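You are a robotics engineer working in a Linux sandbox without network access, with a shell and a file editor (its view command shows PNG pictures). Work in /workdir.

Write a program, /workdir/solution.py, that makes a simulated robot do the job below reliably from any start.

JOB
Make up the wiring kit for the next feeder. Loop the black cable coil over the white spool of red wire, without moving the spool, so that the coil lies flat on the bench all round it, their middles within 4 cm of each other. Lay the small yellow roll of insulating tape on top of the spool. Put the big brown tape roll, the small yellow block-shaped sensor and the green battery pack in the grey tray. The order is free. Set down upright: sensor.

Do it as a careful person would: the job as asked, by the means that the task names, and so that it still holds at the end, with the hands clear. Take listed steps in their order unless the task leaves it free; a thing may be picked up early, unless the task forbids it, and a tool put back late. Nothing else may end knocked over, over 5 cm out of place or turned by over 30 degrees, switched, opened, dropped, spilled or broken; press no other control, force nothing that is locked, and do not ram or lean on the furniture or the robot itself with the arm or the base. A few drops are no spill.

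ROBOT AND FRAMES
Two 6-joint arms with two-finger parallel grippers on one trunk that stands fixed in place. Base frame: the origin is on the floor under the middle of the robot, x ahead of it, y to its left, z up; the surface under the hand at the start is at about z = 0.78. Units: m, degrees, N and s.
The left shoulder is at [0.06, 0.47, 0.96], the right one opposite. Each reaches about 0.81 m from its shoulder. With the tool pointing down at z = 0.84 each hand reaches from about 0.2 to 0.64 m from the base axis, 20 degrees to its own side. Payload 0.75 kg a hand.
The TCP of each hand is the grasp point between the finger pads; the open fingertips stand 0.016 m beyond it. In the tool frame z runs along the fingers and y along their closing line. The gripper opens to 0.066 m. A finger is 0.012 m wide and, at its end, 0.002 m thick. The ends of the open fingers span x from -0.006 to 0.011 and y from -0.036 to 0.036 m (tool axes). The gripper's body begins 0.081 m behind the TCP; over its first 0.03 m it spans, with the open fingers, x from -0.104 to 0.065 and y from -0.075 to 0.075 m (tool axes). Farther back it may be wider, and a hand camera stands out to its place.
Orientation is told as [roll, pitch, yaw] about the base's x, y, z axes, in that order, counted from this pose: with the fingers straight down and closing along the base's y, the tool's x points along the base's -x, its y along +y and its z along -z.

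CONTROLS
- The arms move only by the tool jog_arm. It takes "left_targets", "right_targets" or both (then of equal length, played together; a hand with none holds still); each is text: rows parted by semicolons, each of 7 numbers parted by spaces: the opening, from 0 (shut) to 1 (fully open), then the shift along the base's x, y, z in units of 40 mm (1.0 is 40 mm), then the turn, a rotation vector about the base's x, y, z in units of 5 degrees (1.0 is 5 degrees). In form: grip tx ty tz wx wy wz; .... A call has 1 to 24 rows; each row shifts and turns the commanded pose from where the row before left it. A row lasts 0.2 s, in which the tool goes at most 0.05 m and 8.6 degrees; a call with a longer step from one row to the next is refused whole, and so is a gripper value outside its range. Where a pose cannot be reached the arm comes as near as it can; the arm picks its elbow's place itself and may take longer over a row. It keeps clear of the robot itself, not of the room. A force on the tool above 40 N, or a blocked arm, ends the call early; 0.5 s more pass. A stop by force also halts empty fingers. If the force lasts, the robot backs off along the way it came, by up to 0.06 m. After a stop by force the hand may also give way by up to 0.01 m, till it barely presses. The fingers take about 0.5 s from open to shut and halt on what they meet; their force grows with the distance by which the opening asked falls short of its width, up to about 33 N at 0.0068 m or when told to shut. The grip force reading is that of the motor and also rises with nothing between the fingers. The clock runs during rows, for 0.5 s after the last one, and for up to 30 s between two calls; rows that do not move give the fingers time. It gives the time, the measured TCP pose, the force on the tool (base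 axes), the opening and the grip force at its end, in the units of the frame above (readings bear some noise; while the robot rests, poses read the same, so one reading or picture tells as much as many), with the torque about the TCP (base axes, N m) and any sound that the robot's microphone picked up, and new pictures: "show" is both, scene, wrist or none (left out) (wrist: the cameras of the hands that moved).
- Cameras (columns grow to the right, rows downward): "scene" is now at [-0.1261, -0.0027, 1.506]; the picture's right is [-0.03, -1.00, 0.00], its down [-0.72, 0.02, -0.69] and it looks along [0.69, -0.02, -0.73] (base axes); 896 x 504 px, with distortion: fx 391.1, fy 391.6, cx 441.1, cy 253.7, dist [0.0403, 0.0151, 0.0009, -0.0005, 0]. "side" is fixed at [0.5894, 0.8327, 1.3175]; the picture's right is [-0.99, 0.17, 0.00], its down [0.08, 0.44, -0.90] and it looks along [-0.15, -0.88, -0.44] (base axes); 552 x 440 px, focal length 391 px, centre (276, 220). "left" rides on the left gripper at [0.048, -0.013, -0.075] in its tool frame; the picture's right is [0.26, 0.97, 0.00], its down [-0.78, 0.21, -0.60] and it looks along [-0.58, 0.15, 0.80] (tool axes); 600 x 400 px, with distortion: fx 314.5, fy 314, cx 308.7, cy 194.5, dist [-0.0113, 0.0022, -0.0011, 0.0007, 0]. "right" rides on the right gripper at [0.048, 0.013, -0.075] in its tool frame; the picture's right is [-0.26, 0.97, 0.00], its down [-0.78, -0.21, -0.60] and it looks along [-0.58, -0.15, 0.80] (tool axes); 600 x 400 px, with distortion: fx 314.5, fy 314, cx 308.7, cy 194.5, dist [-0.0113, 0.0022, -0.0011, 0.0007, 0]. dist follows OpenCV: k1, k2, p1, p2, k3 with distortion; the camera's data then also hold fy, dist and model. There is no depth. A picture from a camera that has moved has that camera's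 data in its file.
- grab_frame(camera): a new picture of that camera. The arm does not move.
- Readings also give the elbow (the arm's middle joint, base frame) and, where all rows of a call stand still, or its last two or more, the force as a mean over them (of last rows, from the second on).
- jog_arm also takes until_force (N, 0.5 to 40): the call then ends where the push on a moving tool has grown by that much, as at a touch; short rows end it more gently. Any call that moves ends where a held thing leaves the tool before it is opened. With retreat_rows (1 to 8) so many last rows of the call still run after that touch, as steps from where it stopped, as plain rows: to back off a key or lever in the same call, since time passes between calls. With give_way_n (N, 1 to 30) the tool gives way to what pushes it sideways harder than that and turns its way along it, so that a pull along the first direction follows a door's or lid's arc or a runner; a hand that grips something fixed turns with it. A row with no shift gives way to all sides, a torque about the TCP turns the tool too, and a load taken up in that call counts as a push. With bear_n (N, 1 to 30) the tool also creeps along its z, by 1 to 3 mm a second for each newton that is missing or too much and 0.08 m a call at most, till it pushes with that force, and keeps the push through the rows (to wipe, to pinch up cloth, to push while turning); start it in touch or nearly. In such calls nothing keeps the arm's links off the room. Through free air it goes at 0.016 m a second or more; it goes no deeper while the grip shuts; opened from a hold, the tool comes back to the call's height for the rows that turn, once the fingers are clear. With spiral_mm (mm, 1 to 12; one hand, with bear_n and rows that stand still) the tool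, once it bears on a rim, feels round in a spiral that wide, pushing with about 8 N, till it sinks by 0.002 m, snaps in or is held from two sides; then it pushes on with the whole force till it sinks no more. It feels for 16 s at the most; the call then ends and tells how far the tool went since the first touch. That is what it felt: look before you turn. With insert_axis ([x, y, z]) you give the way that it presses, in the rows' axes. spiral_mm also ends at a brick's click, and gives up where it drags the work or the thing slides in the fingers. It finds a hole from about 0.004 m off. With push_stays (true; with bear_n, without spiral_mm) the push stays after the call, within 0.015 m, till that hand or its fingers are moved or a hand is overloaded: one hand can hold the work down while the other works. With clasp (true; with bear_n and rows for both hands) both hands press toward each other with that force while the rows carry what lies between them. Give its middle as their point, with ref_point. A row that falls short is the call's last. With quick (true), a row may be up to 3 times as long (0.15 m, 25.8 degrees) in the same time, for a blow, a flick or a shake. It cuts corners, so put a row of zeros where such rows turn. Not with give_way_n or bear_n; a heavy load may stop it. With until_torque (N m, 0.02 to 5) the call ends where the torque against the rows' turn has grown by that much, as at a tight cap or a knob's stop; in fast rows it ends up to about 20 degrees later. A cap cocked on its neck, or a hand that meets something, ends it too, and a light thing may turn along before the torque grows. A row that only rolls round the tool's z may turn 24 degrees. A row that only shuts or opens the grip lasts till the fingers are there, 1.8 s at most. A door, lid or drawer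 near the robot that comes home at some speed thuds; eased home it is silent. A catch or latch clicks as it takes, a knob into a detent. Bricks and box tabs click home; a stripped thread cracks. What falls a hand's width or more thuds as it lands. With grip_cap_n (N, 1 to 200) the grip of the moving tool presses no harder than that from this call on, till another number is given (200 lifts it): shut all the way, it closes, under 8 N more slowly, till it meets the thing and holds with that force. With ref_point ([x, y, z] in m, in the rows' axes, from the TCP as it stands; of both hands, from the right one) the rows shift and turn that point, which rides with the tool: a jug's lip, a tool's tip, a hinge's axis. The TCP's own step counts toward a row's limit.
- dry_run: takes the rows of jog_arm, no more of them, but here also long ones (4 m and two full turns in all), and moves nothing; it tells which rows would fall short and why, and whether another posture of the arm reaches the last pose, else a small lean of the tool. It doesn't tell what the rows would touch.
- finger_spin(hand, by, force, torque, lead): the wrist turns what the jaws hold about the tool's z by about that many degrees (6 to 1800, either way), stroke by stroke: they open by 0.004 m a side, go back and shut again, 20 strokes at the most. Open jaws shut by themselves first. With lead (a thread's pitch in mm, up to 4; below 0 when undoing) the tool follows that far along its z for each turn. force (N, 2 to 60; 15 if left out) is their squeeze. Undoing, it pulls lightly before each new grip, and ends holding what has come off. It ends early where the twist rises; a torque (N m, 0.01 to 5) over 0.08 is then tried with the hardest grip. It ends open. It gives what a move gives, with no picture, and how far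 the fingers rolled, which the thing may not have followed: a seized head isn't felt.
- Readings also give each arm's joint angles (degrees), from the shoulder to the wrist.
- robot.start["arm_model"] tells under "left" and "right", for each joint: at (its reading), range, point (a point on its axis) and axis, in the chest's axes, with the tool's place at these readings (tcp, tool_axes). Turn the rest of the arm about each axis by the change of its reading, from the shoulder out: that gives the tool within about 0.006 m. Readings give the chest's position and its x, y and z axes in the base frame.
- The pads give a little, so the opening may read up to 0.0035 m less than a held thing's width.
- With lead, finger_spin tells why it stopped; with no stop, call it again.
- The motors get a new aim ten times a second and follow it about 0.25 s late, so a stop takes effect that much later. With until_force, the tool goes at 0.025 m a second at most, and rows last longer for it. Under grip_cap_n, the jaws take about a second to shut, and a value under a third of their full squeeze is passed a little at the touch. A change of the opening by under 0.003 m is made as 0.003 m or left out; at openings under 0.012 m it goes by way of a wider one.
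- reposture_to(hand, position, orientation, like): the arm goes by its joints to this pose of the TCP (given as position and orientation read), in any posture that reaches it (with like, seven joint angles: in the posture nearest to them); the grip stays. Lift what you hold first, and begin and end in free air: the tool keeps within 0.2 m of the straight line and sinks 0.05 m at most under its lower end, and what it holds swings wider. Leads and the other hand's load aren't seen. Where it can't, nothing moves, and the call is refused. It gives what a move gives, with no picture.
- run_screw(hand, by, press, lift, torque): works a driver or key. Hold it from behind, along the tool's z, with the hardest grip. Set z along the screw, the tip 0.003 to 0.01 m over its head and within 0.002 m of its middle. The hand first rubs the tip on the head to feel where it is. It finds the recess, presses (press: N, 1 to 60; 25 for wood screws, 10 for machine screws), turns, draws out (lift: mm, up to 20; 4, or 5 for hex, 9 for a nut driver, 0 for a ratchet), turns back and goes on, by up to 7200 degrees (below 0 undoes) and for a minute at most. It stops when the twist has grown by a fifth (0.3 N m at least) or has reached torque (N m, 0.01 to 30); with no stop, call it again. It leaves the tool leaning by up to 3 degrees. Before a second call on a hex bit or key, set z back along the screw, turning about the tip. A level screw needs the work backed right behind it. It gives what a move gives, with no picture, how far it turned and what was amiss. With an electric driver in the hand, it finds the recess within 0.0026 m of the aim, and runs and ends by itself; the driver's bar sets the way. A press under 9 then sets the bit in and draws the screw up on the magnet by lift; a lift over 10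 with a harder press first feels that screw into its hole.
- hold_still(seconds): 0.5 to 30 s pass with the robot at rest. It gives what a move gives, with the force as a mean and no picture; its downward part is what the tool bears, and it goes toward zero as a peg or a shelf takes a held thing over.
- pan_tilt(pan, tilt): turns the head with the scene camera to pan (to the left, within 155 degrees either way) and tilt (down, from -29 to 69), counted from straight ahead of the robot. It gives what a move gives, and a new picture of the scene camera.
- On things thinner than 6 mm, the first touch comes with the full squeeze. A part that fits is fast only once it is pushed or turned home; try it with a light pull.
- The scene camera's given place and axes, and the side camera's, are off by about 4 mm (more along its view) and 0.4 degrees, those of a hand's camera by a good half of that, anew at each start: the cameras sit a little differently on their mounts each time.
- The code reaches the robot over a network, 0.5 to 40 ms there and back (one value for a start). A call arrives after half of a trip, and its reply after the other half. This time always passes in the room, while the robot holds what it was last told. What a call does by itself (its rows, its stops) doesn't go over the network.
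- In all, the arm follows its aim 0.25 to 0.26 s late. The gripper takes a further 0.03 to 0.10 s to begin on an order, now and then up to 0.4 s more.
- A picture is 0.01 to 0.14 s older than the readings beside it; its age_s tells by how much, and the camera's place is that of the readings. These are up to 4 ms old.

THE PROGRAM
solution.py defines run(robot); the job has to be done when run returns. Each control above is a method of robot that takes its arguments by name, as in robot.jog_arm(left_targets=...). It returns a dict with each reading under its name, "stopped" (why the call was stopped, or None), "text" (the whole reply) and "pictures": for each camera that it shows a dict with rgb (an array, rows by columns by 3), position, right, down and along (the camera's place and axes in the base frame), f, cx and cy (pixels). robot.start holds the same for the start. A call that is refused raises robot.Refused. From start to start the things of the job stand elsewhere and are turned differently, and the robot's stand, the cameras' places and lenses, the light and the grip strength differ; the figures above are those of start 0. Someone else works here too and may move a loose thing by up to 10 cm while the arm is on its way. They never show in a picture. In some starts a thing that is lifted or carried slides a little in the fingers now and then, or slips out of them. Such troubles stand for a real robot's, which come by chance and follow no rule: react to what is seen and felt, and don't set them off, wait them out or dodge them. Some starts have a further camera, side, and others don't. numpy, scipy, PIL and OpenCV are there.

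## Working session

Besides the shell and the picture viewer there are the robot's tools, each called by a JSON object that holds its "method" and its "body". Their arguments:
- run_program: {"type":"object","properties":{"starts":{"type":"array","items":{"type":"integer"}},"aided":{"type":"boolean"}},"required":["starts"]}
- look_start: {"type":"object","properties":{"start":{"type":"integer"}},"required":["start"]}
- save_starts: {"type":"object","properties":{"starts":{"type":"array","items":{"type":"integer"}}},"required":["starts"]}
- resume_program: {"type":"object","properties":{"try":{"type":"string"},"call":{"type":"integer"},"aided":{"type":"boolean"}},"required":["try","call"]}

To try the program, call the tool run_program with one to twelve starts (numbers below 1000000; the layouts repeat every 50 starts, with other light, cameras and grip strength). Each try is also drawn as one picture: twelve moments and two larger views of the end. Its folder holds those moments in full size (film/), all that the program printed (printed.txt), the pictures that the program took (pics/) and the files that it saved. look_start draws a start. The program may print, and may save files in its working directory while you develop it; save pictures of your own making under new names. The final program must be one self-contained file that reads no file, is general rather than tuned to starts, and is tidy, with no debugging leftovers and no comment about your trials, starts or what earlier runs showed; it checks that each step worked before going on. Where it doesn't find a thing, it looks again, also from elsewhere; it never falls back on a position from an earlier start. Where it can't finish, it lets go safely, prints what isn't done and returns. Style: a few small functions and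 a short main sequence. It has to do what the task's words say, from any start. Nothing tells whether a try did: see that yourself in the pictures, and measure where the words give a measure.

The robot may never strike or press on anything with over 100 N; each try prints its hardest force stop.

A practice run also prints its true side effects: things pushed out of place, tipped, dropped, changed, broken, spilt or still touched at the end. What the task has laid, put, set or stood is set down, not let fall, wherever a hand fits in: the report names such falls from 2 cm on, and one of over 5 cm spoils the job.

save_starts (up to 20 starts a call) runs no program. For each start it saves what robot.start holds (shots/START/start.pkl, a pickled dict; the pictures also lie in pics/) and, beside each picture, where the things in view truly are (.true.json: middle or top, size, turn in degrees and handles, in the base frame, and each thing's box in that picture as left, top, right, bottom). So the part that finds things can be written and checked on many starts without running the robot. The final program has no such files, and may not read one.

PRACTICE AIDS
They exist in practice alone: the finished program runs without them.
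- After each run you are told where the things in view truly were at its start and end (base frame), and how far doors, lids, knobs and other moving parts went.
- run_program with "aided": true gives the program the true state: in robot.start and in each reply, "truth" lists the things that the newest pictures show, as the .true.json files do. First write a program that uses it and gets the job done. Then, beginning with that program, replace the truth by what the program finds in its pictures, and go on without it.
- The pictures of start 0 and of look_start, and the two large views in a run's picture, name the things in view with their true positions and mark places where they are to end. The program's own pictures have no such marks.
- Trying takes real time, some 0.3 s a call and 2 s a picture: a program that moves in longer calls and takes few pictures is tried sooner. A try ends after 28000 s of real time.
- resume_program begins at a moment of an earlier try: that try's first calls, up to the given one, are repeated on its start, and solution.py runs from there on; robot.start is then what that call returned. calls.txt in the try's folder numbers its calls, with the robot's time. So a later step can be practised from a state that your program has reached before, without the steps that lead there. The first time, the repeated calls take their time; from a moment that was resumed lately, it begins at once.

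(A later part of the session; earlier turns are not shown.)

{"method": "run_program", "body": {"starts": [60,62,63,64,65,66,67,68,69,70,71,72], "aided": true}}

```text
start 60: the program ran to its end; ended at 455 s after 215 calls; force stops 0; side effects: none; picture: runs/026_start60/film.png
truly, at the start (base frame, m): tied cable coil middle [0.4, -0.42, 0.805], turned -180.0 degrees; assembly bench near end top [0.6, -0.25, 0.78], turned -180.0 degrees; insulating tape middle [0.368, -0.238, 0.789], turned 25.0 degrees; wire spool middle [0.495, -0.209, 0.812], turned -180.0 degrees; tape roll middle [0.381, 0.056, 0.804], turned 86.0 degrees; parts tray top [0.577, 0.023, 0.784], turned -132.0 degrees; new photo sensor middle [0.277, 0.169, 0.797], turned -128.0 degrees; driver battery middle [0.3, 0.296, 0.804], turned 50.0 degrees; parts tray middle [0.577, 0.023, 0.795], turned -132.0 degrees; rubber stamp middle [0.4, 0.4, 0.819], turned -180.0 degrees; pliers middle [0.649, 0.308, 0.788], turned 180.0 degrees
truly, at the end (base frame, m): tied cable coil middle [0.492, -0.204, 0.805], turned -151.0 degrees; assembly bench near end top [0.6, -0.25, 0.78], turned -180.0 degrees; insulating tape middle [0.496, -0.208, 0.853], turned 26.0 degrees; wire spool middle [0.495, -0.209, 0.812], turned -180.0 degrees; tape roll middle [0.6, 0.052, 0.807], turned 114.0 degrees; parts tray top [0.577, 0.023, 0.784], turned -131.0 degrees; new photo sensor middle [0.524, 0.01, 0.8], turned -42.0 degrees; driver battery middle [0.562, -0.036, 0.807], turned 48.0 degrees; test feeder plug middle [0.4, -0.65, 0.828], turned -180.0 degrees; ink pad middle [0.36, 0.57, 0.788], turned -180.0 degrees; rubber stamp middle [0.4, 0.4, 0.819], turned -180.0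 degrees; test feeder outfeed shaft middle [0.454, -0.877, 0.896], turned to 0.0 degrees (shut 0.0, open 360.0); test feeder outfeed shaft middle [0.489, -0.877, 0.913], turned to 0.0 degrees (shut 0.0, open 360.0); test feeder outfeed shaft middle [0.526, -0.877, 0.931], turned to 0.0 degrees (shut 0.0, open 360.0); test feeder outfeed shaft middle [0.561, -0.877, 0.949], turned to 0.0 degrees (shut 0.0, open 360.0); test record pad middle [0.62, 0.59, 0.783], turned -180.0 degrees
truly, parts that move: test feeder outfeed shaft turns from 0 (shut) to 360 (open) degrees: 0 at the start, 0 to 0 on the way, 0 at the end; test feeder outfeed shaft turns from 0 (shut) to 360 (open) degrees: 0 at the start, 0 to 0 on the way, 0 at the end; test feeder gate slides from 0 (shut) to 8 (open) mm: 3.7 at the start, 3.7 to 3.7 on the way, 3.7 at the end; test feeder outfeed shaft turns from 0 (shut) to 360 (open) degrees: 0 at the start, 0 to 0 on the way, 0 at the end; test feeder outfeed shaft turns from 0 (shut) to 360 (open) degrees: 0 at the start, 0 to 0 on the way, 0 at the end; test feeder gate knob turns from 0 (shut) to 180 (open) degrees: 90 at the start, 90 to 90 on the way, 90 at the end

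start 62: the program ran to its end; ended at 454 s after 215 calls; force stops 0; side effects: none; picture: runs/026_start62/film.png
truly, at the start (base frame, m): tied cable coil middle [0.451, -0.371, 0.805], turned 7.0 degrees; assembly bench near end top [0.6, -0.2, 0.78], turned -180.0 degrees; insulating tape middle [0.271, -0.125, 0.789], turned -103.0 degrees; wire spool middle [0.461, -0.17, 0.812], turned -180.0 degrees; tape roll middle [0.349, 0.123, 0.804], turned -67.0 degrees; parts tray top [0.608, 0.023, 0.784], turned -9.0 degrees; new photo sensor middle [0.301, 0.303, 0.797], turned 57.0 degrees; driver battery middle [0.451, 0.294, 0.804], turned 140.0 degrees; rubber stamp middle [0.4, 0.45, 0.819], turned -180.0 degrees; parts tray middle [0.608, 0.023, 0.795], turned -9.0 degrees
truly, at the end (base frame, m): tied cable coil middle [0.461, -0.171, 0.805], turned 18.0 degrees; assembly bench near end top [0.6, -0.2, 0.78], turned -180.0 degrees; insulating tape middle [0.464, -0.169, 0.853], turned -118.0 degrees; wire spool middle [0.461, -0.17, 0.812], turned -180.0 degrees; tape roll middle [0.619, 0.054, 0.807], turned -7.0 degrees; parts tray top [0.577, 0.048, 0.784], turned 1.0 degrees; new photo sensor middle [0.526, 0.01, 0.8], turned -43.0 degrees; driver battery middle [0.525, 0.072, 0.807], turned -178.0 degrees; test feeder plug middle [0.4, -0.6, 0.828], turned -180.0 degrees; rubber stamp middle [0.4, 0.45, 0.819], turned -180.0 degrees; ink pad middle [0.36, 0.62, 0.788], turned -180.0 degrees; test feeder outfeed shaft middle [0.454, -0.827, 0.896], turned to 0.0 degrees (shut 0.0, open 360.0); test feeder outfeed shaft middle [0.489, -0.827, 0.913], turned to 0.0 degrees (shut 0.0, open 360.0); test feeder outfeed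 shaft middle [0.526, -0.827, 0.931], turned to 0.0 degrees (shut 0.0, open 360.0); test feeder outfeed shaft middle [0.561, -0.827, 0.949], turned to 0.0 degrees (shut 0.0, open 360.0); test feeder gate middle [0.574, -0.827, 1.171], slid to 0.0037 (shut 0.0, open 0.008)
truly, parts that move: test feeder outfeed shaft turns from 0 (shut) to 360 (open) degrees: 0 at the start, 0 to 0 on the way, 0 at the end; test feeder gate slides from 0 (shut) to 8 (open) mm: 3.7 at the start, 3.7 to 3.7 on the way, 3.7 at the end; test feeder outfeed shaft turns from 0 (shut) to 360 (open) degrees: 0 at the start, 0 to 0 on the way, 0 at the end; test feeder outfeed shaft turns from 0 (shut) to 360 (open) degrees: 0 at the start, 0 to 0 on the way, 0 at the end; test feeder outfeed shaft turns from 0 (shut) to 360 (open) degrees: 0 at the start, 0 to 0 on the way, 0 at the end; test feeder outfeed shaft turns from 0 (shut) to 360 (open) degrees: 0 at the start, 0 to 0 on the way, 0 at the end; test feeder outfeed shaft turns from 0 (shut) to 360 (open) degrees: 0 at the start, 0 to 0 on the way, 0 at the end

start 63: the program ran to its end; ended at 451 s after 171 calls; force stops 0; side effects: none; picture: runs/026_start63/film.png
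truly, at the start (base frame, m): tied cable coil middle [0.489, -0.367, 0.805], turned 3.0 degrees; assembly bench near end top [0.6, -0.2, 0.78], turned 180.0 degrees; insulating tape middle [0.304, -0.066, 0.789], turned 105.0 degrees; wire spool middle [0.477, -0.16, 0.812], turned 180.0 degrees; tape roll middle [0.417, 0.037, 0.804], turned -103.0 degrees; parts tray top [0.585, 0.142, 0.784], turned 96.0 degrees; new photo sensor middle [0.274, 0.178, 0.797], turned -175.0 degrees; driver battery middle [0.373, 0.263, 0.804], turned 126.0 degrees; parts tray middle [0.585, 0.142, 0.795], turned 96.0 degrees; rubber stamp middle [0.4, 0.45, 0.819], turned 180.0 degrees; pliers middle [0.649, 0.357, 0.788], turned 180.0 degrees
truly, at the end (base frame, m): tied cable coil middle [0.474, -0.161, 0.805], turned 34.0 degrees; assembly bench near end top [0.6, -0.2, 0.78], turned 180.0 degrees; insulating tape middle [0.479, -0.16, 0.853], turned 92.0 degrees; wire spool middle [0.477, -0.16, 0.812], turned 180.0 degrees; tape roll middle [0.592, 0.108, 0.807], turned -86.0 degrees; parts tray top [0.585, 0.141, 0.784], turned 96.0 degrees; new photo sensor middle [0.536, 0.189, 0.8], turned -84.0 degrees; driver battery middle [0.594, 0.203, 0.807], turned 6.0 degrees; test feeder plug middle [0.4, -0.6, 0.828], turned 180.0 degrees; rubber stamp middle [0.4, 0.45, 0.819], turned 180.0 degrees; ink pad middle [0.36, 0.62, 0.788], turned 180.0 degrees; test feeder outfeed shaft middle [0.454, -0.827, 0.896], turned to 0.0 degrees (shut 0.0, open 360.0); test feeder outfeed shaft middle [0.489, -0.827, 0.913], turned to 0.0 degrees (shut 0.0, open 360.0); test feeder outfeed shaft middle [0.525, -0.827, 0.931], turned to 0.0 degrees (shut 0.0, open 360.0); test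 feeder outfeed shaft middle [0.561, -0.827, 0.949], turned to 0.0 degrees (shut 0.0, open 360.0); test feeder gate knob middle [0.55, -0.858, 1.138], turned to 90.0 degrees (shut 0.0, open 180.0)
truly, parts that move: test feeder gate knob turns from 0 (shut) to 180 (open) degrees: 90 at the start, 90 to 90 on the way, 90 at the end; test feeder gate slides from 0 (shut) to 8 (open) mm: 3.7 at the start, 3.7 to 3.7 on the way, 3.7 at the end; test feeder outfeed shaft turns from 0 (shut) to 360 (open) degrees: 0 at the start, 0 to 0 on the way, 0 at the end; test feeder outfeed shaft turns from 0 (shut) to 360 (open) degrees: 0 at the start, 0 to 0 on the way, 0 at the end; test feeder outfeed shaft turns from 0 (shut) to 360 (open) degrees: 0 at the start, 0 to 0 on the way, 0 at the end; test feeder outfeed shaft turns from 0 (shut) to 360 (open) degrees: 0 at the start, 0 to 0 on the way, 0 at the end; test feeder outfeed shaft turns from 0 (shut) to 360 (open) degrees: 0 at the start, 0 to 0 on the way, 0 at the end; test feeder outfeed shaft turns from 0 (shut) to 360 (open) degrees: 0 at the start, 0 to 0 on the way, 0 at the end

start 64: the program ran to its end; ended at 417 s after 201 calls; force stops 0; side effects: none; picture: runs/026_start64/film.png
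truly, at the start (base frame, m): tied cable coil middle [0.352, -0.325, 0.805], turned -3.0 degrees; assembly bench near end top [0.65, -0.2, 0.78], turned 180.0 degrees; insulating tape middle [0.361, -0.139, 0.789], turned 2.0 degrees; wire spool middle [0.463, -0.12, 0.812], turned 180.0 degrees; tape roll middle [0.423, 0.128, 0.804], turned -19.0 degrees; parts tray top [0.632, 0.176, 0.784], turned -50.0 degrees; new photo sensor middle [0.454, 0.238, 0.797], turned -119.0 degrees; driver battery middle [0.446, 0.349, 0.804], turned -1.0 degrees; rubber stamp middle [0.45, 0.45, 0.819], turned 180.0 degrees
truly, at the end (base frame, m): tied cable coil middle [0.465, -0.123, 0.805], turned 37.0 degrees; assembly bench near end top [0.65, -0.2, 0.78], turned 180.0 degrees; insulating tape middle [0.463, -0.12, 0.853], turned 0.0 degrees; wire spool middle [0.463, -0.12, 0.812], turned 180.0 degrees; tape roll middle [0.657, 0.14, 0.807], turned -19.0 degrees; parts tray top [0.632, 0.176, 0.784], turned -50.0 degrees; new photo sensor middle [0.621, 0.247, 0.8], turned -20.0 degrees; driver battery middle [0.58, 0.201, 0.807], turned -50.0 degrees; test feeder plug middle [0.45, -0.6, 0.828], turned 180.0 degrees; rubber stamp middle [0.45, 0.45, 0.819], turned 180.0 degrees; ink pad middle [0.41, 0.62, 0.788], turned 180.0 degrees; test feeder outfeed shaft middle [0.504, -0.827, 0.896], turned to 0.0 degrees (shut 0.0, open 360.0); test feeder outfeed shaft middle [0.539, -0.827, 0.913], turned to 0.0 degrees (shut 0.0, open 360.0); test feeder outfeed shaft middle [0.575, -0.827, 0.931], turned to 0.0 degrees (shut 0.0, open 360.0); test feeder outfeed shaft middle [0.611, -0.827, 0.949], turned to 0.0 degrees (shut 0.0, open 360.0); test feeder gate knob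 middle [0.6, -0.858, 1.138], turned to 90.0 degrees (shut 0.0, open 180.0)
truly, parts that move: test feeder outfeed shaft turns from 0 (shut) to 360 (open) degrees: 0 at the start, 0 to 0 on the way, 0 at the end; test feeder outfeed shaft turns from 0 (shut) to 360 (open) degrees: 0 at the start, 0 to 0 on the way, 0 at the end; test feeder outfeed shaft turns from 0 (shut) to 360 (open) degrees: 0 at the start, 0 to 0 on the way, 0 at the end; test feeder gate knob turns from 0 (shut) to 180 (open) degrees: 90 at the start, 90 to 90 on the way, 90 at the end; test feeder gate slides from 0 (shut) to 8 (open) mm: 3.7 at the start, 3.7 to 3.7 on the way, 3.7 at the end; test feeder outfeed shaft turns from 0 (shut) to 360 (open) degrees: 0 at the start, 0 to 0 on the way, 0 at the end; test feeder outfeed shaft turns from 0 (shut) to 360 (open) degrees: 0 at the start, 0 to 0 on the way, 0 at the end

start 65: the program ran to its end; ended at 725 s after 223 calls; force stops 0; side effects: none; picture: runs/026_start65/film.png
truly, at the start (base frame, m): tied cable coil middle [0.503, -0.284, 0.805], turned -175.0 degrees; assembly bench near end top [0.65, -0.15, 0.78], turned 180.0 degrees; insulating tape middle [0.336, -0.064, 0.789], turned 133.0 degrees; wire spool middle [0.472, -0.091, 0.812], turned 180.0 degrees; tape roll middle [0.378, 0.201, 0.804], turned -47.0 degrees; parts tray top [0.609, 0.208, 0.784], turned -23.0 degrees; new photo sensor middle [0.296, 0.422, 0.797], turned 10.0 degrees; driver battery middle [0.43, 0.334, 0.804], turned 170.0 degrees; parts tray middle [0.609, 0.208, 0.795], turned -23.0 degrees; rubber stamp middle [0.45, 0.5, 0.819], turned 180.0 degrees
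truly, at the end (base frame, m): tied cable coil middle [0.477, -0.088, 0.805], turned -122.0 degrees; assembly bench near end top [0.65, -0.15, 0.78], turned 180.0 degrees; insulating tape middle [0.473, -0.09, 0.853], turned 116.0 degrees; wire spool middle [0.473, -0.09, 0.812], turned 180.0 degrees; tape roll middle [0.643, 0.196, 0.807], turned -32.0 degrees; parts tray top [0.609, 0.208, 0.784], turned -23.0 degrees; new photo sensor middle [0.575, 0.269, 0.8], turned -24.0 degrees; driver battery middle [0.553, 0.214, 0.807], turned -127.0 degrees; test feeder plug middle [0.45, -0.55, 0.828], turned 180.0 degrees; rubber stamp middle [0.45, 0.5, 0.819], turned 180.0 degrees; ink pad middle [0.41, 0.67, 0.788], turned 180.0 degrees; test feeder outfeed shaft middle [0.504, -0.777, 0.896], turned to 0.0 degrees (shut 0.0, open 360.0); test feeder outfeed shaft middle [0.539, -0.777, 0.913], turned to 0.0 degrees (shut 0.0, open 360.0); test feeder outfeed shaft middle [0.575, -0.777, 0.931], turned to 0.0 degrees (shut 0.0, open 360.0); test feeder outfeed shaft middle [0.611, -0.777, 0.949], turned to 0.0 degrees (shut 0.0, open 360.0); test feeder gate knob middle [0.6, -0.808, 1.138], turned to 90.0 degrees (shut 0.0, open 180.0)
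truly, parts that move: test feeder outfeed shaft turns from 0 (shut) to 360 (open) degrees: 0 at the start, 0 to 0 on the way, 0 at the end; test feeder gate knob turns from 0 (shut) to 180 (open) degrees: 90 at the start, 90 to 90 on the way, 90 at the end; test feeder outfeed shaft turns from 0 (shut) to 360 (open) degrees: 0 at the start, 0 to 0 on the way, 0 at the end; test feeder gate slides from 0 (shut) to 8 (open) mm: 3.7 at the start, 3.7 to 3.7 on the way, 3.7 at the end; test feeder outfeed shaft turns from 0 (shut) to 360 (open) degrees: 0 at the start, 0 to 0 on the way, 0 at the end; test feeder outfeed shaft turns from 0 (shut) to 360 (open) degrees: 0 at the start, 0 to 0 on the way, 0 at the end; test feeder outfeed shaft turns from 0 (shut) to 360 (open) degrees: 0 at the start, 0 to 0 on the way, 0 at the end

start 66: the program ran to its end; ended at 482 s after 192 calls; force stops 0; side effects: none; picture: runs/026_start66/film.png
truly, at the start (base frame, m): tied cable coil middle [0.436, -0.285, 0.805], turned -1.0 degrees; assembly bench near end top [0.6, -0.2, 0.78], turned 180.0 degrees; insulating tape middle [0.251, -0.259, 0.789], turned 123.0 degrees; wire spool middle [0.54, -0.086, 0.812], turned 180.0 degrees; tape roll middle [0.285, 0.115, 0.804], turned -165.0 degrees; parts tray top [0.589, 0.144, 0.784], turned -176.0 degrees; new photo sensor middle [0.255, 0.298, 0.797], turned -160.0 degrees; driver battery middle [0.385, 0.225, 0.804], turned 91.0 degrees; parts tray middle [0.589, 0.144, 0.795], turned -176.0 degrees; rubber stamp middle [0.4, 0.45, 0.819], turned 180.0 degrees; pliers middle [0.649, 0.357, 0.788], turned 180.0 degrees; test record pad middle [0.62, 0.5, 0.783], turned 180.0 degrees; spanner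 middle [0.8, 0.25, 0.784], turned -150.0 degrees
truly, at the end (base frame, m): tied cable coil middle [0.537, -0.086, 0.805], turned 13.0 degrees; assembly bench near end top [0.6, -0.2, 0.78], turned 180.0 degrees; insulating tape middle [0.537, -0.082, 0.853], turned 47.0 degrees; wire spool middle [0.54, -0.086, 0.812], turned 180.0 degrees; tape roll middle [0.623, 0.15, 0.807], turned -92.0 degrees; parts tray top [0.589, 0.144, 0.784], turned -176.0 degrees; new photo sensor middle [0.532, 0.184, 0.8], turned -177.0 degrees; driver battery middle [0.536, 0.124, 0.807], turned 109.0 degrees; test feeder plug middle [0.4, -0.6, 0.828], turned 180.0 degrees; rubber stamp middle [0.4, 0.45, 0.819], turned 180.0 degrees; ink pad middle [0.36, 0.62, 0.788], turned 180.0 degrees; test feeder outfeed shaft middle [0.454, -0.827, 0.896], turned to 0.0 degrees (shut 0.0, open 360.0); test feeder outfeed shaft middle [0.489, -0.827, 0.913], turned to 0.0 degrees (shut 0.0, open 360.0); test feeder outfeed shaft middle [0.525, -0.827, 0.931], turned to 0.0 degrees (shut 0.0, open 360.0); test feeder outfeed shaft middle [0.561, -0.827, 0.949], turned to 0.0 degrees (shut 0.0, open 360.0); test feeder gate middle [0.574, -0.827, 1.171], slid to 0.0037 (shut 0.0, open 0.008)
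truly, parts that move: test feeder outfeed shaft turns from 0 (shut) to 360 (open) degrees: 0 at the start, 0 to 0 on the way, 0 at the end; test feeder gate knob turns from 0 (shut) to 180 (open) degrees: 90 at the start, 90 to 90 on the way, 90 at the end; test feeder gate slides from 0 (shut) to 8 (open) mm: 3.7 at the start, 3.7 to 3.7 on the way, 3.7 at the end; test feeder outfeed shaft turns from 0 (shut) to 360 (open) degrees: 0 at the start, 0 to 0 on the way, 0 at the end; test feeder outfeed shaft turns from 0 (shut) to 360 (open) degrees: 0 at the start, 0 to 0 on the way, 0 at the end; test feeder outfeed shaft turns from 0 (shut) to 360 (open) degrees: 0 at the start, 0 to 0 on the way, 0 at the end; test feeder outfeed shaft turns from 0 (shut) to 360 (open) degrees: 0 at the start, 0 to 0 on the way, 0 at the end

start 67: the program ran to its end; ended at 458 s after 209 calls; force stops 0; side effects: none; picture: runs/026_start67/film.png
truly, at the start (base frame, m): tied cable coil middle [0.486, -0.386, 0.805], turned -89.0 degrees; assembly bench near end top [0.65, -0.2, 0.78], turned 180.0 degrees; insulating tape middle [0.361, -0.059, 0.789], turned -88.0 degrees; wire spool middle [0.472, -0.105, 0.812], turned 180.0 degrees; tape roll middle [0.339, 0.215, 0.804], turned -13.0 degrees; parts tray top [0.546, 0.102, 0.784], turned 56.0 degrees; new photo sensor middle [0.362, 0.322, 0.797], turned 90.0 degrees; driver battery middle [0.448, 0.277, 0.804], turned 90.0 degrees; parts tray middle [0.546, 0.102, 0.795], turned 56.0 degrees; rubber stamp middle [0.45, 0.45, 0.819], turned 180.0 degrees
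truly, at the end (base frame, m): tied cable coil middle [0.472, -0.104, 0.805], turned -92.0 degrees; assembly bench near end top [0.65, -0.2, 0.78], turned 180.0 degrees; insulating tape middle [0.473, -0.103, 0.853], turned -101.0 degrees; wire spool middle [0.472, -0.105, 0.812], turned 180.0 degrees; tape roll middle [0.527, 0.078, 0.807], turned -8.0 degrees; parts tray top [0.549, 0.107, 0.784], turned 60.0 degrees; new photo sensor middle [0.539, 0.172, 0.8], turned 60.0 degrees; driver battery middle [0.591, 0.141, 0.807], turned 120.0 degrees; test feeder plug middle [0.45, -0.6, 0.828], turned 180.0 degrees; ink pad middle [0.41, 0.62, 0.788], turned 180.0 degrees; rubber stamp middle [0.45, 0.45, 0.819], turned 180.0 degrees; test feeder outfeed shaft middle [0.504, -0.827, 0.896], turned to 0.0 degrees (shut 0.0, open 360.0); test feeder outfeed shaft middle [0.539, -0.827, 0.913], turned to 0.0 degrees (shut 0.0, open 360.0); test feeder outfeed shaft middle [0.575, -0.827, 0.931], turned to 0.0 degrees (shut 0.0, open 360.0); test feeder outfeed shaft middle [0.611, -0.827, 0.949], turned to 0.0 degrees (shut 0.0, open 360.0); test feeder gate knob middle [0.6, -0.858, 1.138], turned to 90.0 degrees (shut 0.0, open 180.0)
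truly, parts that move: test feeder outfeed shaft turns from 0 (shut) to 360 (open) degrees: 0 at the start, 0 to 0 on the way, 0 at the end; test feeder outfeed shaft turns from 0 (shut) to 360 (open) degrees: 0 at the start, 0 to 0 on the way, 0 at the end; test feeder gate knob turns from 0 (shut) to 180 (open) degrees: 90 at the start, 90 to 90 on the way, 90 at the end; test feeder gate slides from 0 (shut) to 8 (open) mm: 3.7 at the start, 3.7 to 3.7 on the way, 3.7 at the end; test feeder outfeed shaft turns from 0 (shut) to 360 (open) degrees: 0 at the start, 0 to 0 on the way, 0 at the end; test feeder outfeed shaft turns from 0 (shut) to 360 (open) degrees: 0 at the start, 0 to 0 on the way, 0 at the end; test feeder outfeed shaft turns from 0 (shut) to 360 (open) degrees: 0 at the start, 0 to 0 on the way, 0 at the end

start 68: the program ran to its end; ended at 420 s after 195 calls; force stops 0; side effects: none; picture: runs/026_start68/film.png
truly, at the start (base frame, m): tied cable coil middle [0.377, -0.369, 0.805], turned 92.0 degrees; assembly bench near end top [0.6, -0.2, 0.78], turned 180.0 degrees; insulating tape middle [0.324, -0.156, 0.789], turned 35.0 degrees; wire spool middle [0.451, -0.183, 0.812], turned 180.0 degrees; tape roll middle [0.323, 0.034, 0.804], turned 141.0 degrees; parts tray top [0.566, 0.116, 0.784], turned 134.0 degrees; new photo sensor middle [0.361, 0.24, 0.797], turned -2.0 degrees; driver battery middle [0.313, 0.417, 0.804], turned -98.0 degrees; rubber stamp middle [0.4, 0.45, 0.819], turned 180.0 degrees; parts tray middle [0.566, 0.116, 0.795], turned 134.0 degrees
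truly, at the end (base frame, m): tied cable coil middle [0.454, -0.185, 0.805], turned 81.0 degrees; assembly bench near end top [0.6, -0.2, 0.78], turned 180.0 degrees; insulating tape middle [0.45, -0.183, 0.853], turned 18.0 degrees; wire spool middle [0.451, -0.183, 0.812], turned 180.0 degrees; tape roll middle [0.595, 0.085, 0.807], turned -178.0 degrees; parts tray top [0.566, 0.116, 0.784], turned 134.0 degrees; new photo sensor middle [0.562, 0.182, 0.8], turned -62.0 degrees; driver battery middle [0.515, 0.134, 0.807], turned 149.0 degrees; test feeder plug middle [0.4, -0.6, 0.828], turned 180.0 degrees; rubber stamp middle [0.4, 0.45, 0.819], turned 180.0 degrees; ink pad middle [0.36, 0.62, 0.788], turned 180.0 degrees; test feeder outfeed shaft middle [0.454, -0.827, 0.896], turned to 0.0 degrees (shut 0.0, open 360.0); test feeder outfeed shaft middle [0.489, -0.827, 0.913], turned to 0.0 degrees (shut 0.0, open 360.0); test feeder outfeed shaft middle [0.525, -0.827, 0.931], turned to 0.0 degrees (shut 0.0, open 360.0); test feeder outfeed shaft middle [0.561, -0.827, 0.949], turned to 0.0 degrees (shut 0.0, open 360.0); test feeder gate middle [0.574, -0.827, 1.171], slid to 0.0037 (shut 0.0, open 0.008)
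truly, parts that move: test feeder gate slides from 0 (shut) to 8 (open) mm: 3.7 at the start, 3.7 to 3.7 on the way, 3.7 at the end; test feeder gate knob turns from 0 (shut) to 180 (open) degrees: 90 at the start, 90 to 90 on the way, 90 at the end; test feeder outfeed shaft turns from 0 (shut) to 360 (open) degrees: 0 at the start, 0 to 0 on the way, 0 at the end; test feeder outfeed shaft turns from 0 (shut) to 360 (open) degrees: 0 at the start, 0 to 0 on the way, 0 at the end; test feeder outfeed shaft turns from 0 (shut) to 360 (open) degrees: 0 at the start, 0 to 0 on the way, 0 at the end; test feeder outfeed shaft turns from 0 (shut) to 360 (open) degrees: 0 at the start, 0 to 0 on the way, 0 at the end; test feeder outfeed shaft turns from 0 (shut) to 360 (open) degrees: 0 at the start, 0 to 0 on the way, 0 at the end; test feeder outfeed shaft turns from 0 (shut) to 360 (open) degrees: 0 at the start, 0 to 0 on the way, 0 at the end

start 69: the program ran to its end; ended at 359 s after 172 calls; force stops 0; side effects: none; picture: runs/026_start69/film.png
truly, at the start (base frame, m): tied cable coil middle [0.417, -0.354, 0.805], turned 2.0 degrees; assembly bench near end top [0.6, -0.2, 0.78], turned -180.0 degrees; insulating tape middle [0.254, -0.093, 0.789], turned -177.0 degrees; wire spool middle [0.515, -0.137, 0.812], turned -180.0 degrees; tape roll middle [0.285, 0.135, 0.804], turned 116.0 degrees; parts tray top [0.562, 0.132, 0.784], turned -100.0 degrees; new photo sensor middle [0.407, 0.283, 0.797], turned 90.0 degrees; driver battery middle [0.309, 0.305, 0.804], turned 161.0 degrees; rubber stamp middle [0.4, 0.45, 0.819], turned -180.0 degrees; parts tray middle [0.562, 0.132, 0.795], turned -100.0 degrees; pliers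 middle [0.649, 0.358, 0.788], turned 180.0 degrees
truly, at the end (base frame, m): tied cable coil middle [0.523, -0.137, 0.805], turned -16.0 degrees; assembly bench near end top [0.6, -0.2, 0.78], turned -180.0 degrees; insulating tape middle [0.513, -0.139, 0.853], turned 137.0 degrees; wire spool middle [0.515, -0.137, 0.812], turned -180.0 degrees; tape roll middle [0.548, 0.098, 0.807], turned 141.0 degrees; parts tray top [0.562, 0.132, 0.784], turned -100.0 degrees; new photo sensor middle [0.529, 0.19, 0.8], turned 80.0 degrees; driver battery middle [0.584, 0.188, 0.807], turned 170.0 degrees; test feeder plug middle [0.4, -0.6, 0.828], turned -180.0 degrees; rubber stamp middle [0.4, 0.45, 0.819], turned -180.0 degrees; ink pad middle [0.36, 0.62, 0.788], turned -180.0 degrees; test feeder outfeed shaft middle [0.454, -0.827, 0.896], turned to 0.0 degrees (shut 0.0, open 360.0); test feeder outfeed shaft middle [0.489, -0.827, 0.913], turned to 0.0 degrees (shut 0.0, open 360.0); test feeder outfeed shaft middle [0.526, -0.827, 0.931], turned to 0.0 degrees (shut 0.0, open 360.0); test feeder outfeed shaft middle [0.561, -0.827, 0.949], turned to 0.0 degrees (shut 0.0, open 360.0); test feeder gate knob middle [0.551, -0.858, 1.138], turned to 90.0 degrees (shut 0.0, open 180.0)
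truly, parts that move: test feeder outfeed shaft turns from 0 (shut) to 360 (open) degrees: 0 at the start, 0 to 0 on the way, 0 at the end; test feeder outfeed shaft turns from 0 (shut) to 360 (open) degrees: 0 at the start, 0 to 0 on the way, 0 at the end; test feeder outfeed shaft turns from 0 (shut) to 360 (open) degrees: 0 at the start, 0 to 0 on the way, 0 at the end; test feeder outfeed shaft turns from 0 (shut) to 360 (open) degrees: 0 at the start, 0 to 0 on the way, 0 at the end; test feeder gate slides from 0 (shut) to 8 (open) mm: 3.7 at the start, 3.7 to 3.7 on the way, 3.7 at the end; test feeder gate knob turns from 0 (shut) to 180 (open) degrees: 90 at the start, 90 to 90 on the way, 90 at the end; test feeder outfeed shaft turns from 0 (shut) to 360 (open) degrees: 0 at the start, 0 to 0 on the way, 0 at the end

start 70: the program ran to its end; ended at 430 s after 205 calls; force stops 1, the hardest at 40 N; side effects: none; picture: runs/026_start70/film.png
truly, at the start (base frame, m): tied cable coil middle [0.501, -0.286, 0.805], turned 63.0 degrees; assembly bench near end top [0.6, -0.15, 0.78], turned 180.0 degrees; insulating tape middle [0.257, 0.01, 0.789], turned 116.0 degrees; wire spool middle [0.393, -0.049, 0.812], turned 180.0 degrees; tape roll middle [0.366, 0.271, 0.804], turned 11.0 degrees; parts tray top [0.589, 0.149, 0.784], turned 164.0 degrees; new photo sensor middle [0.31, 0.379, 0.797], turned -20.0 degrees; driver battery middle [0.287, 0.449, 0.804], turned 47.0 degrees; rubber stamp middle [0.4, 0.5, 0.819], turned 180.0 degrees; parts tray middle [0.589, 0.149, 0.795], turned 164.0 degrees; pliers middle [0.649, 0.407, 0.788], turned 180.0 degrees
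truly, at the end (base frame, m): tied cable coil middle [0.393, -0.049, 0.805], turned 66.0 degrees; assembly bench near end top [0.6, -0.15, 0.78], turned 180.0 degrees; insulating tape middle [0.393, -0.048, 0.853], turned 97.0 degrees; wire spool middle [0.393, -0.049, 0.812], turned 180.0 degrees; tape roll middle [0.624, 0.142, 0.807], turned 82.0 degrees; parts tray top [0.589, 0.149, 0.784], turned 164.0 degrees; new photo sensor middle [0.542, 0.2, 0.8], turned 14.0 degrees; driver battery middle [0.53, 0.139, 0.807], turned -1.0 degrees; test feeder plug middle [0.4, -0.55, 0.828], turned 180.0 degrees; rubber stamp middle [0.4, 0.5, 0.819], turned 180.0 degrees; ink pad middle [0.36, 0.67, 0.788], turned 180.0 degrees; test feeder outfeed shaft middle [0.454, -0.777, 0.896], turned to 0.0 degrees (shut 0.0, open 360.0); test feeder outfeed shaft middle [0.489, -0.777, 0.913], turned to 0.0 degrees (shut 0.0, open 360.0); test feeder outfeed shaft middle [0.525, -0.777, 0.931], turned to 0.0 degrees (shut 0.0, open 360.0); test feeder outfeed shaft middle [0.561, -0.777, 0.949], turned to 0.0 degrees (shut 0.0, open 360.0); test feeder gate knob middle [0.55, -0.808, 1.138], turned to 90.0 degrees (shut 0.0, open 180.0)
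truly, parts that move: test feeder outfeed shaft turns from 0 (shut) to 360 (open) degrees: 0 at the start, 0 to 0 on the way, 0 at the end; test feeder outfeed shaft turns from 0 (shut) to 360 (open) degrees: 0 at the start, 0 to 0 on the way, 0 at the end; test feeder outfeed shaft turns from 0 (shut) to 360 (open) degrees: 0 at the start, 0 to 0 on the way, 0 at the end; test feeder outfeed shaft turns from 0 (shut) to 360 (open) degrees: 0 at the start, 0 to 0 on the way, 0 at the end; test feeder gate knob turns from 0 (shut) to 180 (open) degrees: 90 at the start, 90 to 90 on the way, 90 at the end; test feeder gate slides from 0 (shut) to 8 (open) mm: 3.7 at the start, 3.7 to 3.7 on the way, 3.7 at the end

start 71: the program ran to its end; ended at 368 s after 168 calls; force stops 0; side effects: none; picture: runs/026_start71/film.png
truly, at the start (base frame, m): tied cable coil middle [0.371, -0.37, 0.805], turned 177.0 degrees; assembly bench near end top [0.6, -0.2, 0.78], turned -180.0 degrees; insulating tape middle [0.341, -0.065, 0.789], turned -151.0 degrees; wire spool middle [0.46, -0.119, 0.812], turned -180.0 degrees; tape roll middle [0.349, 0.131, 0.804], turned 106.0 degrees; parts tray top [0.544, 0.145, 0.784], turned 112.0 degrees; new photo sensor middle [0.316, 0.267, 0.797], turned 31.0 degrees; driver battery middle [0.491, 0.38, 0.804], turned -89.0 degrees; rubber stamp middle [0.4, 0.45, 0.819], turned -180.0 degrees; parts tray middle [0.544, 0.145, 0.795], turned 112.0 degrees; pliers middle [0.649, 0.358, 0.788], turned 180.0 degrees
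truly, at the end (base frame, m): tied cable coil middle [0.462, -0.124, 0.805], turned -168.0 degrees; assembly bench near end top [0.6, -0.2, 0.78], turned -180.0 degrees; insulating tape middle [0.461, -0.119, 0.853], turned -167.0 degrees; wire spool middle [0.46, -0.119, 0.812], turned -180.0 degrees; tape roll middle [0.555, 0.109, 0.807], turned 130.0 degrees; parts tray top [0.544, 0.145, 0.784], turned 112.0 degrees; new photo sensor middle [0.486, 0.173, 0.8], turned 112.0 degrees; driver battery middle [0.537, 0.204, 0.807], turned -158.0 degrees; test feeder plug middle [0.4, -0.6, 0.828], turned -180.0 degrees; rubber stamp middle [0.4, 0.45, 0.819], turned -180.0 degrees; ink pad middle [0.36, 0.62, 0.788], turned -180.0 degrees; test feeder outfeed shaft middle [0.454, -0.827, 0.896], turned to 0.0 degrees (shut 0.0, open 360.0); test feeder outfeed shaft middle [0.489, -0.827, 0.913], turned to 0.0 degrees (shut 0.0, open 360.0); test feeder outfeed shaft middle [0.526, -0.827, 0.931], turned to 0.0 degrees (shut 0.0, open 360.0); test feeder outfeed shaft middle [0.561, -0.827, 0.949], turned to 0.0 degrees (shut 0.0, open 360.0); test feeder gate knob middle [0.551, -0.858, 1.138], turned to 90.0 degrees (shut 0.0, open 180.0)
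truly, parts that move: test feeder gate knob turns from 0 (shut) to 180 (open) degrees: 90 at the start, 90 to 90 on the way, 90 at the end; test feeder gate slides from 0 (shut) to 8 (open) mm: 3.7 at the start, 3.7 to 3.7 on the way, 3.7 at the end; test feeder outfeed shaft turns from 0 (shut) to 360 (open) degrees: 0 at the start, 0 to 0 on the way, 0 at the end; test feeder outfeed shaft turns from 0 (shut) to 360 (open) degrees: 0 at the start, 0 to 0 on the way, 0 at the end; test feeder outfeed shaft turns from 0 (shut) to 360 (open) degrees: 0 at the start, 0 to 0 on the way, 0 at the end; test feeder outfeed shaft turns from 0 (shut) to 360 (open) degrees: 0 at the start, 0 to 0 on the way, 0 at the end; test feeder outfeed shaft turns from 0 (shut) to 360 (open) degrees: 0 at the start, 0 to 0 on the way, 0 at the end; test feeder outfeed shaft turns from 0 (shut) to 360 (open) degrees: 0 at the start, 0 to 0 on the way, 0 at the end

start 72: the program ran to its end; ended at 436 s after 202 calls; force stops 0; side effects: none; picture: runs/026_start72/film.png
truly, at the start (base frame, m): tied cable coil middle [0.508, -0.381, 0.805], turned -1.0 degrees; assembly bench near end top [0.6, -0.2, 0.78], turned 180.0 degrees; insulating tape middle [0.306, -0.094, 0.789], turned -103.0 degrees; wire spool middle [0.484, -0.144, 0.812], turned 180.0 degrees; tape roll middle [0.356, 0.149, 0.804], turned 9.0 degrees; parts tray top [0.578, 0.018, 0.784], turned -163.0 degrees; new photo sensor middle [0.215, 0.219, 0.797], turned -20.0 degrees; driver battery middle [0.298, 0.416, 0.804], turned 117.0 degrees; parts tray middle [0.578, 0.018, 0.795], turned -163.0 degrees
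truly, at the end (base frame, m): tied cable coil middle [0.482, -0.143, 0.805], turned 22.0 degrees; assembly bench near end top [0.6, -0.2, 0.78], turned 180.0 degrees; insulating tape middle [0.485, -0.145, 0.853], turned -121.0 degrees; wire spool middle [0.484, -0.144, 0.812], turned 180.0 degrees; tape roll middle [0.603, 0.06, 0.807], turned 40.0 degrees; parts tray top [0.561, 0.058, 0.784], turned -179.0 degrees; new photo sensor middle [0.5, 0.096, 0.8], turned -163.0 degrees; driver battery middle [0.508, 0.041, 0.807], turned 106.0 degrees; test feeder plug middle [0.4, -0.6, 0.828], turned 180.0 degrees; rubber stamp middle [0.4, 0.45, 0.819], turned 180.0 degrees; ink pad middle [0.36, 0.62, 0.788], turned 180.0 degrees; test feeder outfeed shaft middle [0.454, -0.827, 0.896], turned to 0.0 degrees (shut 0.0, open 360.0); test feeder outfeed shaft middle [0.489, -0.827, 0.913], turned to 0.0 degrees (shut 0.0, open 360.0); test feeder outfeed shaft middle [0.525, -0.827, 0.931], turned to 0.0 degrees (shut 0.0, open 360.0); test feeder outfeed shaft middle [0.561, -0.827, 0.949], turned to 0.0 degrees (shut 0.0, open 360.0); test feeder gate middle [0.574, -0.827, 1.171], slid to 0.0037 (shut 0.0, open 0.008)
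truly, parts that move: test feeder outfeed shaft turns from 0 (shut) to 360 (open) degrees: 0 at the start, 0 to 0 on the way, 0 at the end; test feeder gate slides from 0 (shut) to 8 (open) mm: 3.7 at the start, 3.7 to 3.7 on the way, 3.7 at the end; test feeder outfeed shaft turns from 0 (shut) to 360 (open) degrees: 0 at the start, 0 to 0 on the way, 0 at the end; test feeder outfeed shaft turns from 0 (shut) to 360 (open) degrees: 0 at the start, 0 to 0 on the way, 0 at the end; test feeder outfeed shaft turns from 0 (shut) to 360 (open) degrees: 0 at the start, 0 to 0 on the way, 0 at the end; test feeder outfeed shaft turns from 0 (shut) to 360 (open) degrees: 0 at the start, 0 to 0 on the way, 0 at the end; test feeder gate knob turns from 0 (shut) to 180 (open) degrees: 90 at the start, 90 to 90 on the way, 90 at the end
```

```bash
cd /workdir; python3 sm.py 026 | sed -E 's/ down\[[^]]*\]//g; s/ w0\.[0-9]*//g; s/\| None none \| None none <The kit is made up.>/OK/; s/ calls.*//' | fold -w 250
```

```text
== 026_start60 | tape r1.5 t-0 | coil r2.9 t-0 sag7 | roll l2.9 t35 | sensor l2.6 t30 | battery l6.9 t-0 | battery r4.5 t30 OK <cpu 128
== 026_start62 | tray l4.0 t28 | tape r1.5 t-0 | coil r2.6 t-8 sag13 | roll l3.5 t35 | NUDGE l1.2 t35 | sensor l2.5 t30 | battery l2.0 t22 OK <cpu 123
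== 026_start63 | tape r1.5 t-0 | coil r2.7 t-0 L12:coil@s*:moved0.64/0.5e(2,1,-3 tilt 11/10) sag15 | roll l1.4 t28 {c96 miss 2.7 -0.9 6.4} | sensor l0.5 t7 | battery l2.3 t-15 OK <cpu 199
== 026_start64 | tape r1.5 t-0 | coil r2.5 t8 sag16 | roll l2.6 t35 | NUDGE l0.8 t28 | sensor l1.2 t15 | battery l0.9 t15 OK <cpu 123
== 026_start65 L0:batt@s:found0.40/1.0e(7,6,0,2d) L0:sens@s:found0.29/1.0 L0:sens@l:found0.25/0.6 L0:sens@l:found0.34/0.6 | tape r1.8 t-0 L1:sens@r:gone0.02/0.8e(9,-485,3,-23d tilt 90/0) L2:sens@r:gone0.03/0.9e(8,-486,3,-29d tilt 90/0) L3:sens@r:gone
0.24/0.5e(8,-487,3,-30d tilt 90/0) L4:sens@s:gone0.20/1.0e(8,-487,3,-30d tilt 90/0) L5:sens@s:gone0.19/1.0e(10,-480,3,59d tilt 90/0) L6:sens@s:gone0.19/1.0e(7,-477,3,67d tilt 90/0) L7:sens@s:gone0.19/1.0e(7,-476,3,68d tilt 90/0) L8:sens@s:gone0.20/1.
0e(7,-476,3,68d tilt 90/0) | coil r2.7 t-0 L9:sens@s:gone0.20/1.0e(6,-476,3,72d tilt 90/0) L10:coil@s:moved0.77/0.6e(-3,0,-2) L10:sens@s:gone0.22/1.0e(6,-476,3,76d tilt 90/0) <the coil (moved)> | coil r2.8 t-0 L11:sens@s:gone0.20/1.0e(6,-476,3,76d ti
lt 90/0) L11:tape@r:moved0.59/1.0e(-15,-7,0) L12:sens@s:gone0.19/1.0e(6,-476,3,78d tilt 90/0) L13:sens@s:gone0.20/1.0e(6,-474,3,88d tilt 90/0) L14:coil@s*:moved0.57/0.5e(-2,4,1 tilt 20/20) L14:sens@s:gone0.19/1.0e(6,-473,3,-90d tilt 90/0) L15:spoo@s:
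gone0.15/0.5e(-2,2,0) L15:sens@s:gone0.21/1.0e(6,-473,3,89d tilt 90/0) sag26 L16:sens@s:gone0.21/1.0e(6,-473,3,89d tilt 90/0) L17:sens@s:gone0.01/1.0e(6,-473,3,88d tilt 90/0) L18:sens@s:gone0.19/1.0e(6,-473,3,90d tilt 90/0) L18:sens@r:gone0.01/1.0e(6
,-473,3,90d tilt 90/0) | roll l1.7 t28 L19:sens@s:gone0.20/1.0e(6,-473,3,90d tilt 90/0) L20:sens@s:gone0.20/1.0e(7,-474,3,-90d tilt 90/0) L21:sens@s:gone0.19/1.0e(7,-474,3,-90d tilt 90/0) L22:sens@s:gone0.19/1.0e(7,-474,3,-90d tilt 90/0) L23:sens@s:g
one0.20/1.0e(7,-474,3,-90d tilt 90/0) {c128 miss 0.7 -0.3 6.6} L24:sens@s:gone0.00/1.0e(7,-474,3,-90d tilt 90/0) L25:sens@s:gone0.01/1.0e(7,-474,3,-90d tilt 90/0) L26:sens@s:gone0.00/1.0e(7,-474,3,-90d tilt 90/0) | sensor r3.2 t51 L27:sens@s:gone0.20
/1.0e(8,-475,3,90d tilt 90/0) L27:sens@r:gone0.00/1.0e(8,-475,3,90d tilt 90/0) <the sensor (gone)> L28:sens@s:found0.30/1.0 L28:sens@l:found0.77/0.6e(2,1,1,-1d) | sensor l1.0 t0 | battery l1.3 t15 L40:sens@s:gone0.19/1.0e(-1,-2,2,-0d) L44:sens@s:gone
0.18/0.7e(-1,-2,2,-0d) OK <cpu 385
== 026_start66 | tape r3.1 t20 L2:coil@r:moved0.47/0.3e(11,17,-1) L3:coil@s:moved0.83/0.5e(5,-3,-2) | coil r2.5 t-8 L13:coil@s*:moved0.71/0.4e(5,-4,-3 tilt 7/7) sag15 | roll l2.1 t35 L21:roll@l*:moved0.73/0.3e(3,-3,0 tilt 5/6) | sensor l0.5 t7 | batt
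ery l1.8 t15 OK <cpu 196
== 026_start67 | tray l0.2 t10 | tape r1.5 t-0 L6:tape@r:gone0.01/0.8e(-16,-103,1) <the tape (gone)> L7:tape@s:found0.65/1.0e(-1,-4,1) | tape r2.2 t10 | coil r2.6 t-0 sag17 | roll l1.2 t20 {c127 miss -1.4 0.8 -6.2} | sensor l0.3 t8 | battery l1.7 t23
 L44:batt@l*:moved0.49/0.8e(-5,-5,-1,-1d tilt 8/0) OK <cpu 144
== 026_start68 | tape r1.5 t-0 | coil r2.5 t-8 L12:coil@s*:moved0.65/0.9e(-3,0,1 tilt 13/11) sag19 | roll l1.6 t28 L21:roll@l*:moved0.70/0.6e(0,-5,0 tilt 8/8) | NUDGE l0.4 t20 | sensor l1.2 t23 | battery l0.7 t15 L40:batt@l*:moved0.60/0.7e(4,-1,0,-0d
 tilt 5/3) OK <cpu 126
== 026_start69 | tape r1.6 t-0 | coil r2.8 t-0 L12:coil@s*:moved0.77/0.8e(2,5,2 tilt 16/17) sag22 | roll l1.3 t20 | sensor l0.4 t7 | battery l1.8 t15 OK <cpu 108
== 026_start70 | tape r1.5 t-0 L2:tape@r:moved0.91/0.6e(2,1,0) <the tape (moved)> | tape r1.4 t-0 | coil r2.7 t-0 L14:coil@s*:moved0.73/0.5e(-1,-3,-2 tilt 7/7) sag15 | roll l2.2 t35 !! 104 (left): F 40 N | roll l2.2 t35 | sensor l1.6 t7 | battery l2.
7 t15 OK <cpu 130
== 026_start71 | tape r1.5 t-0 | coil r2.7 t8 L12:coil@s*:moved0.66/0.7e(2,1,-4 tilt 20/19) sag25 | roll l1.1 t20 {c96 miss -1.9 1.3 -8.1} | sensor l0.5 t7 | battery l0.8 t8 OK <cpu 121
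== 026_start72 | tray l1.8 t20 | tape r1.6 t-0 | coil r2.6 t-0 L16:coil@s*:moved0.58/0.5e(-2,-1,-1 tilt 13/12) sag20 | roll l2.7 t35 L24:roll@l*:moved0.77/0.4e(-1,-3,0 tilt 15/16) | NUDGE l1.8 t28 | sensor l2.4 t-15 | battery l1.6 t30 OK <cpu 123
```

```bash
cd /workdir; cat vw.py | head -40; grep -E "^  L(0|1|28) " runs/026_start65/out.txt | cut -c1-700; ls runs/026_start65/pics | head -12
```

```text
from dev import *
import sys
# usage: run:L:cam:name ...   yellow = expected, red = after, green = truth
ims=[]; cache={}
for a in sys.argv[1:]:
    run,i,cam,name=a.split(':')[:4]; i=int(i); L=cache.get(run) or cache.setdefault(run,load(run)); w0,w1=world_at(L,i,0),world_at(L,i,1)
    if cam=='s': cam='scene'
    else: cam='left' if cam=='l' else 'right'
    w0.reply=w1.reply; v=w0.view(cam); items=[]
    if name in w0.poses: items.append((SHAPES[name],w0.pose(name),(0,255,255)))
    if name in w1.poses: items.append((SHAPES[name],w1.pose(name),(0,0,255)))
    if cam=='scene' and items: im=np.zeros((280,420,3),'uint8'); im[:,70:350]=draw(v,items,280,w0.others(name),gamma=.7)
    else: im=cv2.resize(draw(v,items or [(SHAPES['tray'],w1.pose('tray'),(0,0,0))],420,w0.others(name),crop=False,gamma=.7),(420,280))
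    cv2.putText(im,a,(3,12),0,.42,(255,255,255),1); ims.append(im)
ims+=[ims[0]*0]*(-len(ims)%3)
cv2.imwrite('v/a.png',np.vstack([np.hstack(ims[k:k+3]) for k in range(0,len(ims),3)]))
  L0 c13 t59 survey spoo@s:found0.50/1.0e(8,5,0) coil@s:found0.76/1.0e(7,4,-1) roll@s:found0.71/1.0e(7,6,0) tape@s:found0.62/1.0e(7,5,1) tray@s:found0.52/1.0 stam@s:found0.85/1.0e(8,8,-5,3d) batt@s:found0.40/1.0e(7,6,0,2d) sens@s:found0.29/1.0 sens@l:found0.25/0.6 sens@l:found0.34/0.6 sens@r:found0.44/0.4e(8,-480,3,-3d tilt 90/0)
  L1 c17 t76 r coil@s:0.78/0.3 roll@s:0.71/1.0 tape@s:0.58/0.9 tray@s:0.51/1.0 stam@s:0.84/1.0 batt@s:0.40/1.0 sens@s:0.35/1.0 tape@r:0.77/0.9e(2,0,1) sens@r:gone0.02/0.8e(9,-485,3,-23d tilt 90/0)
  L28 c156 t537 survey spoo@s:0.27/0.7 coil@s:0.67/0.9 roll@s:0.81/1.0 tape@s:0.36/1.0 tray@s:0.46/0.9 stam@s:0.85/1.0 batt@s:0.41/1.0 sens@s:found0.30/1.0 sens@l:found0.77/0.6e(2,1,1,-1d)
000_left.json
000_left.png
000_right.json
000_right.png
000_scene.json
000_scene.png
000_side.json
000_side.png
004_scene.json
004_scene.png
008_left.json
008_left.png
```

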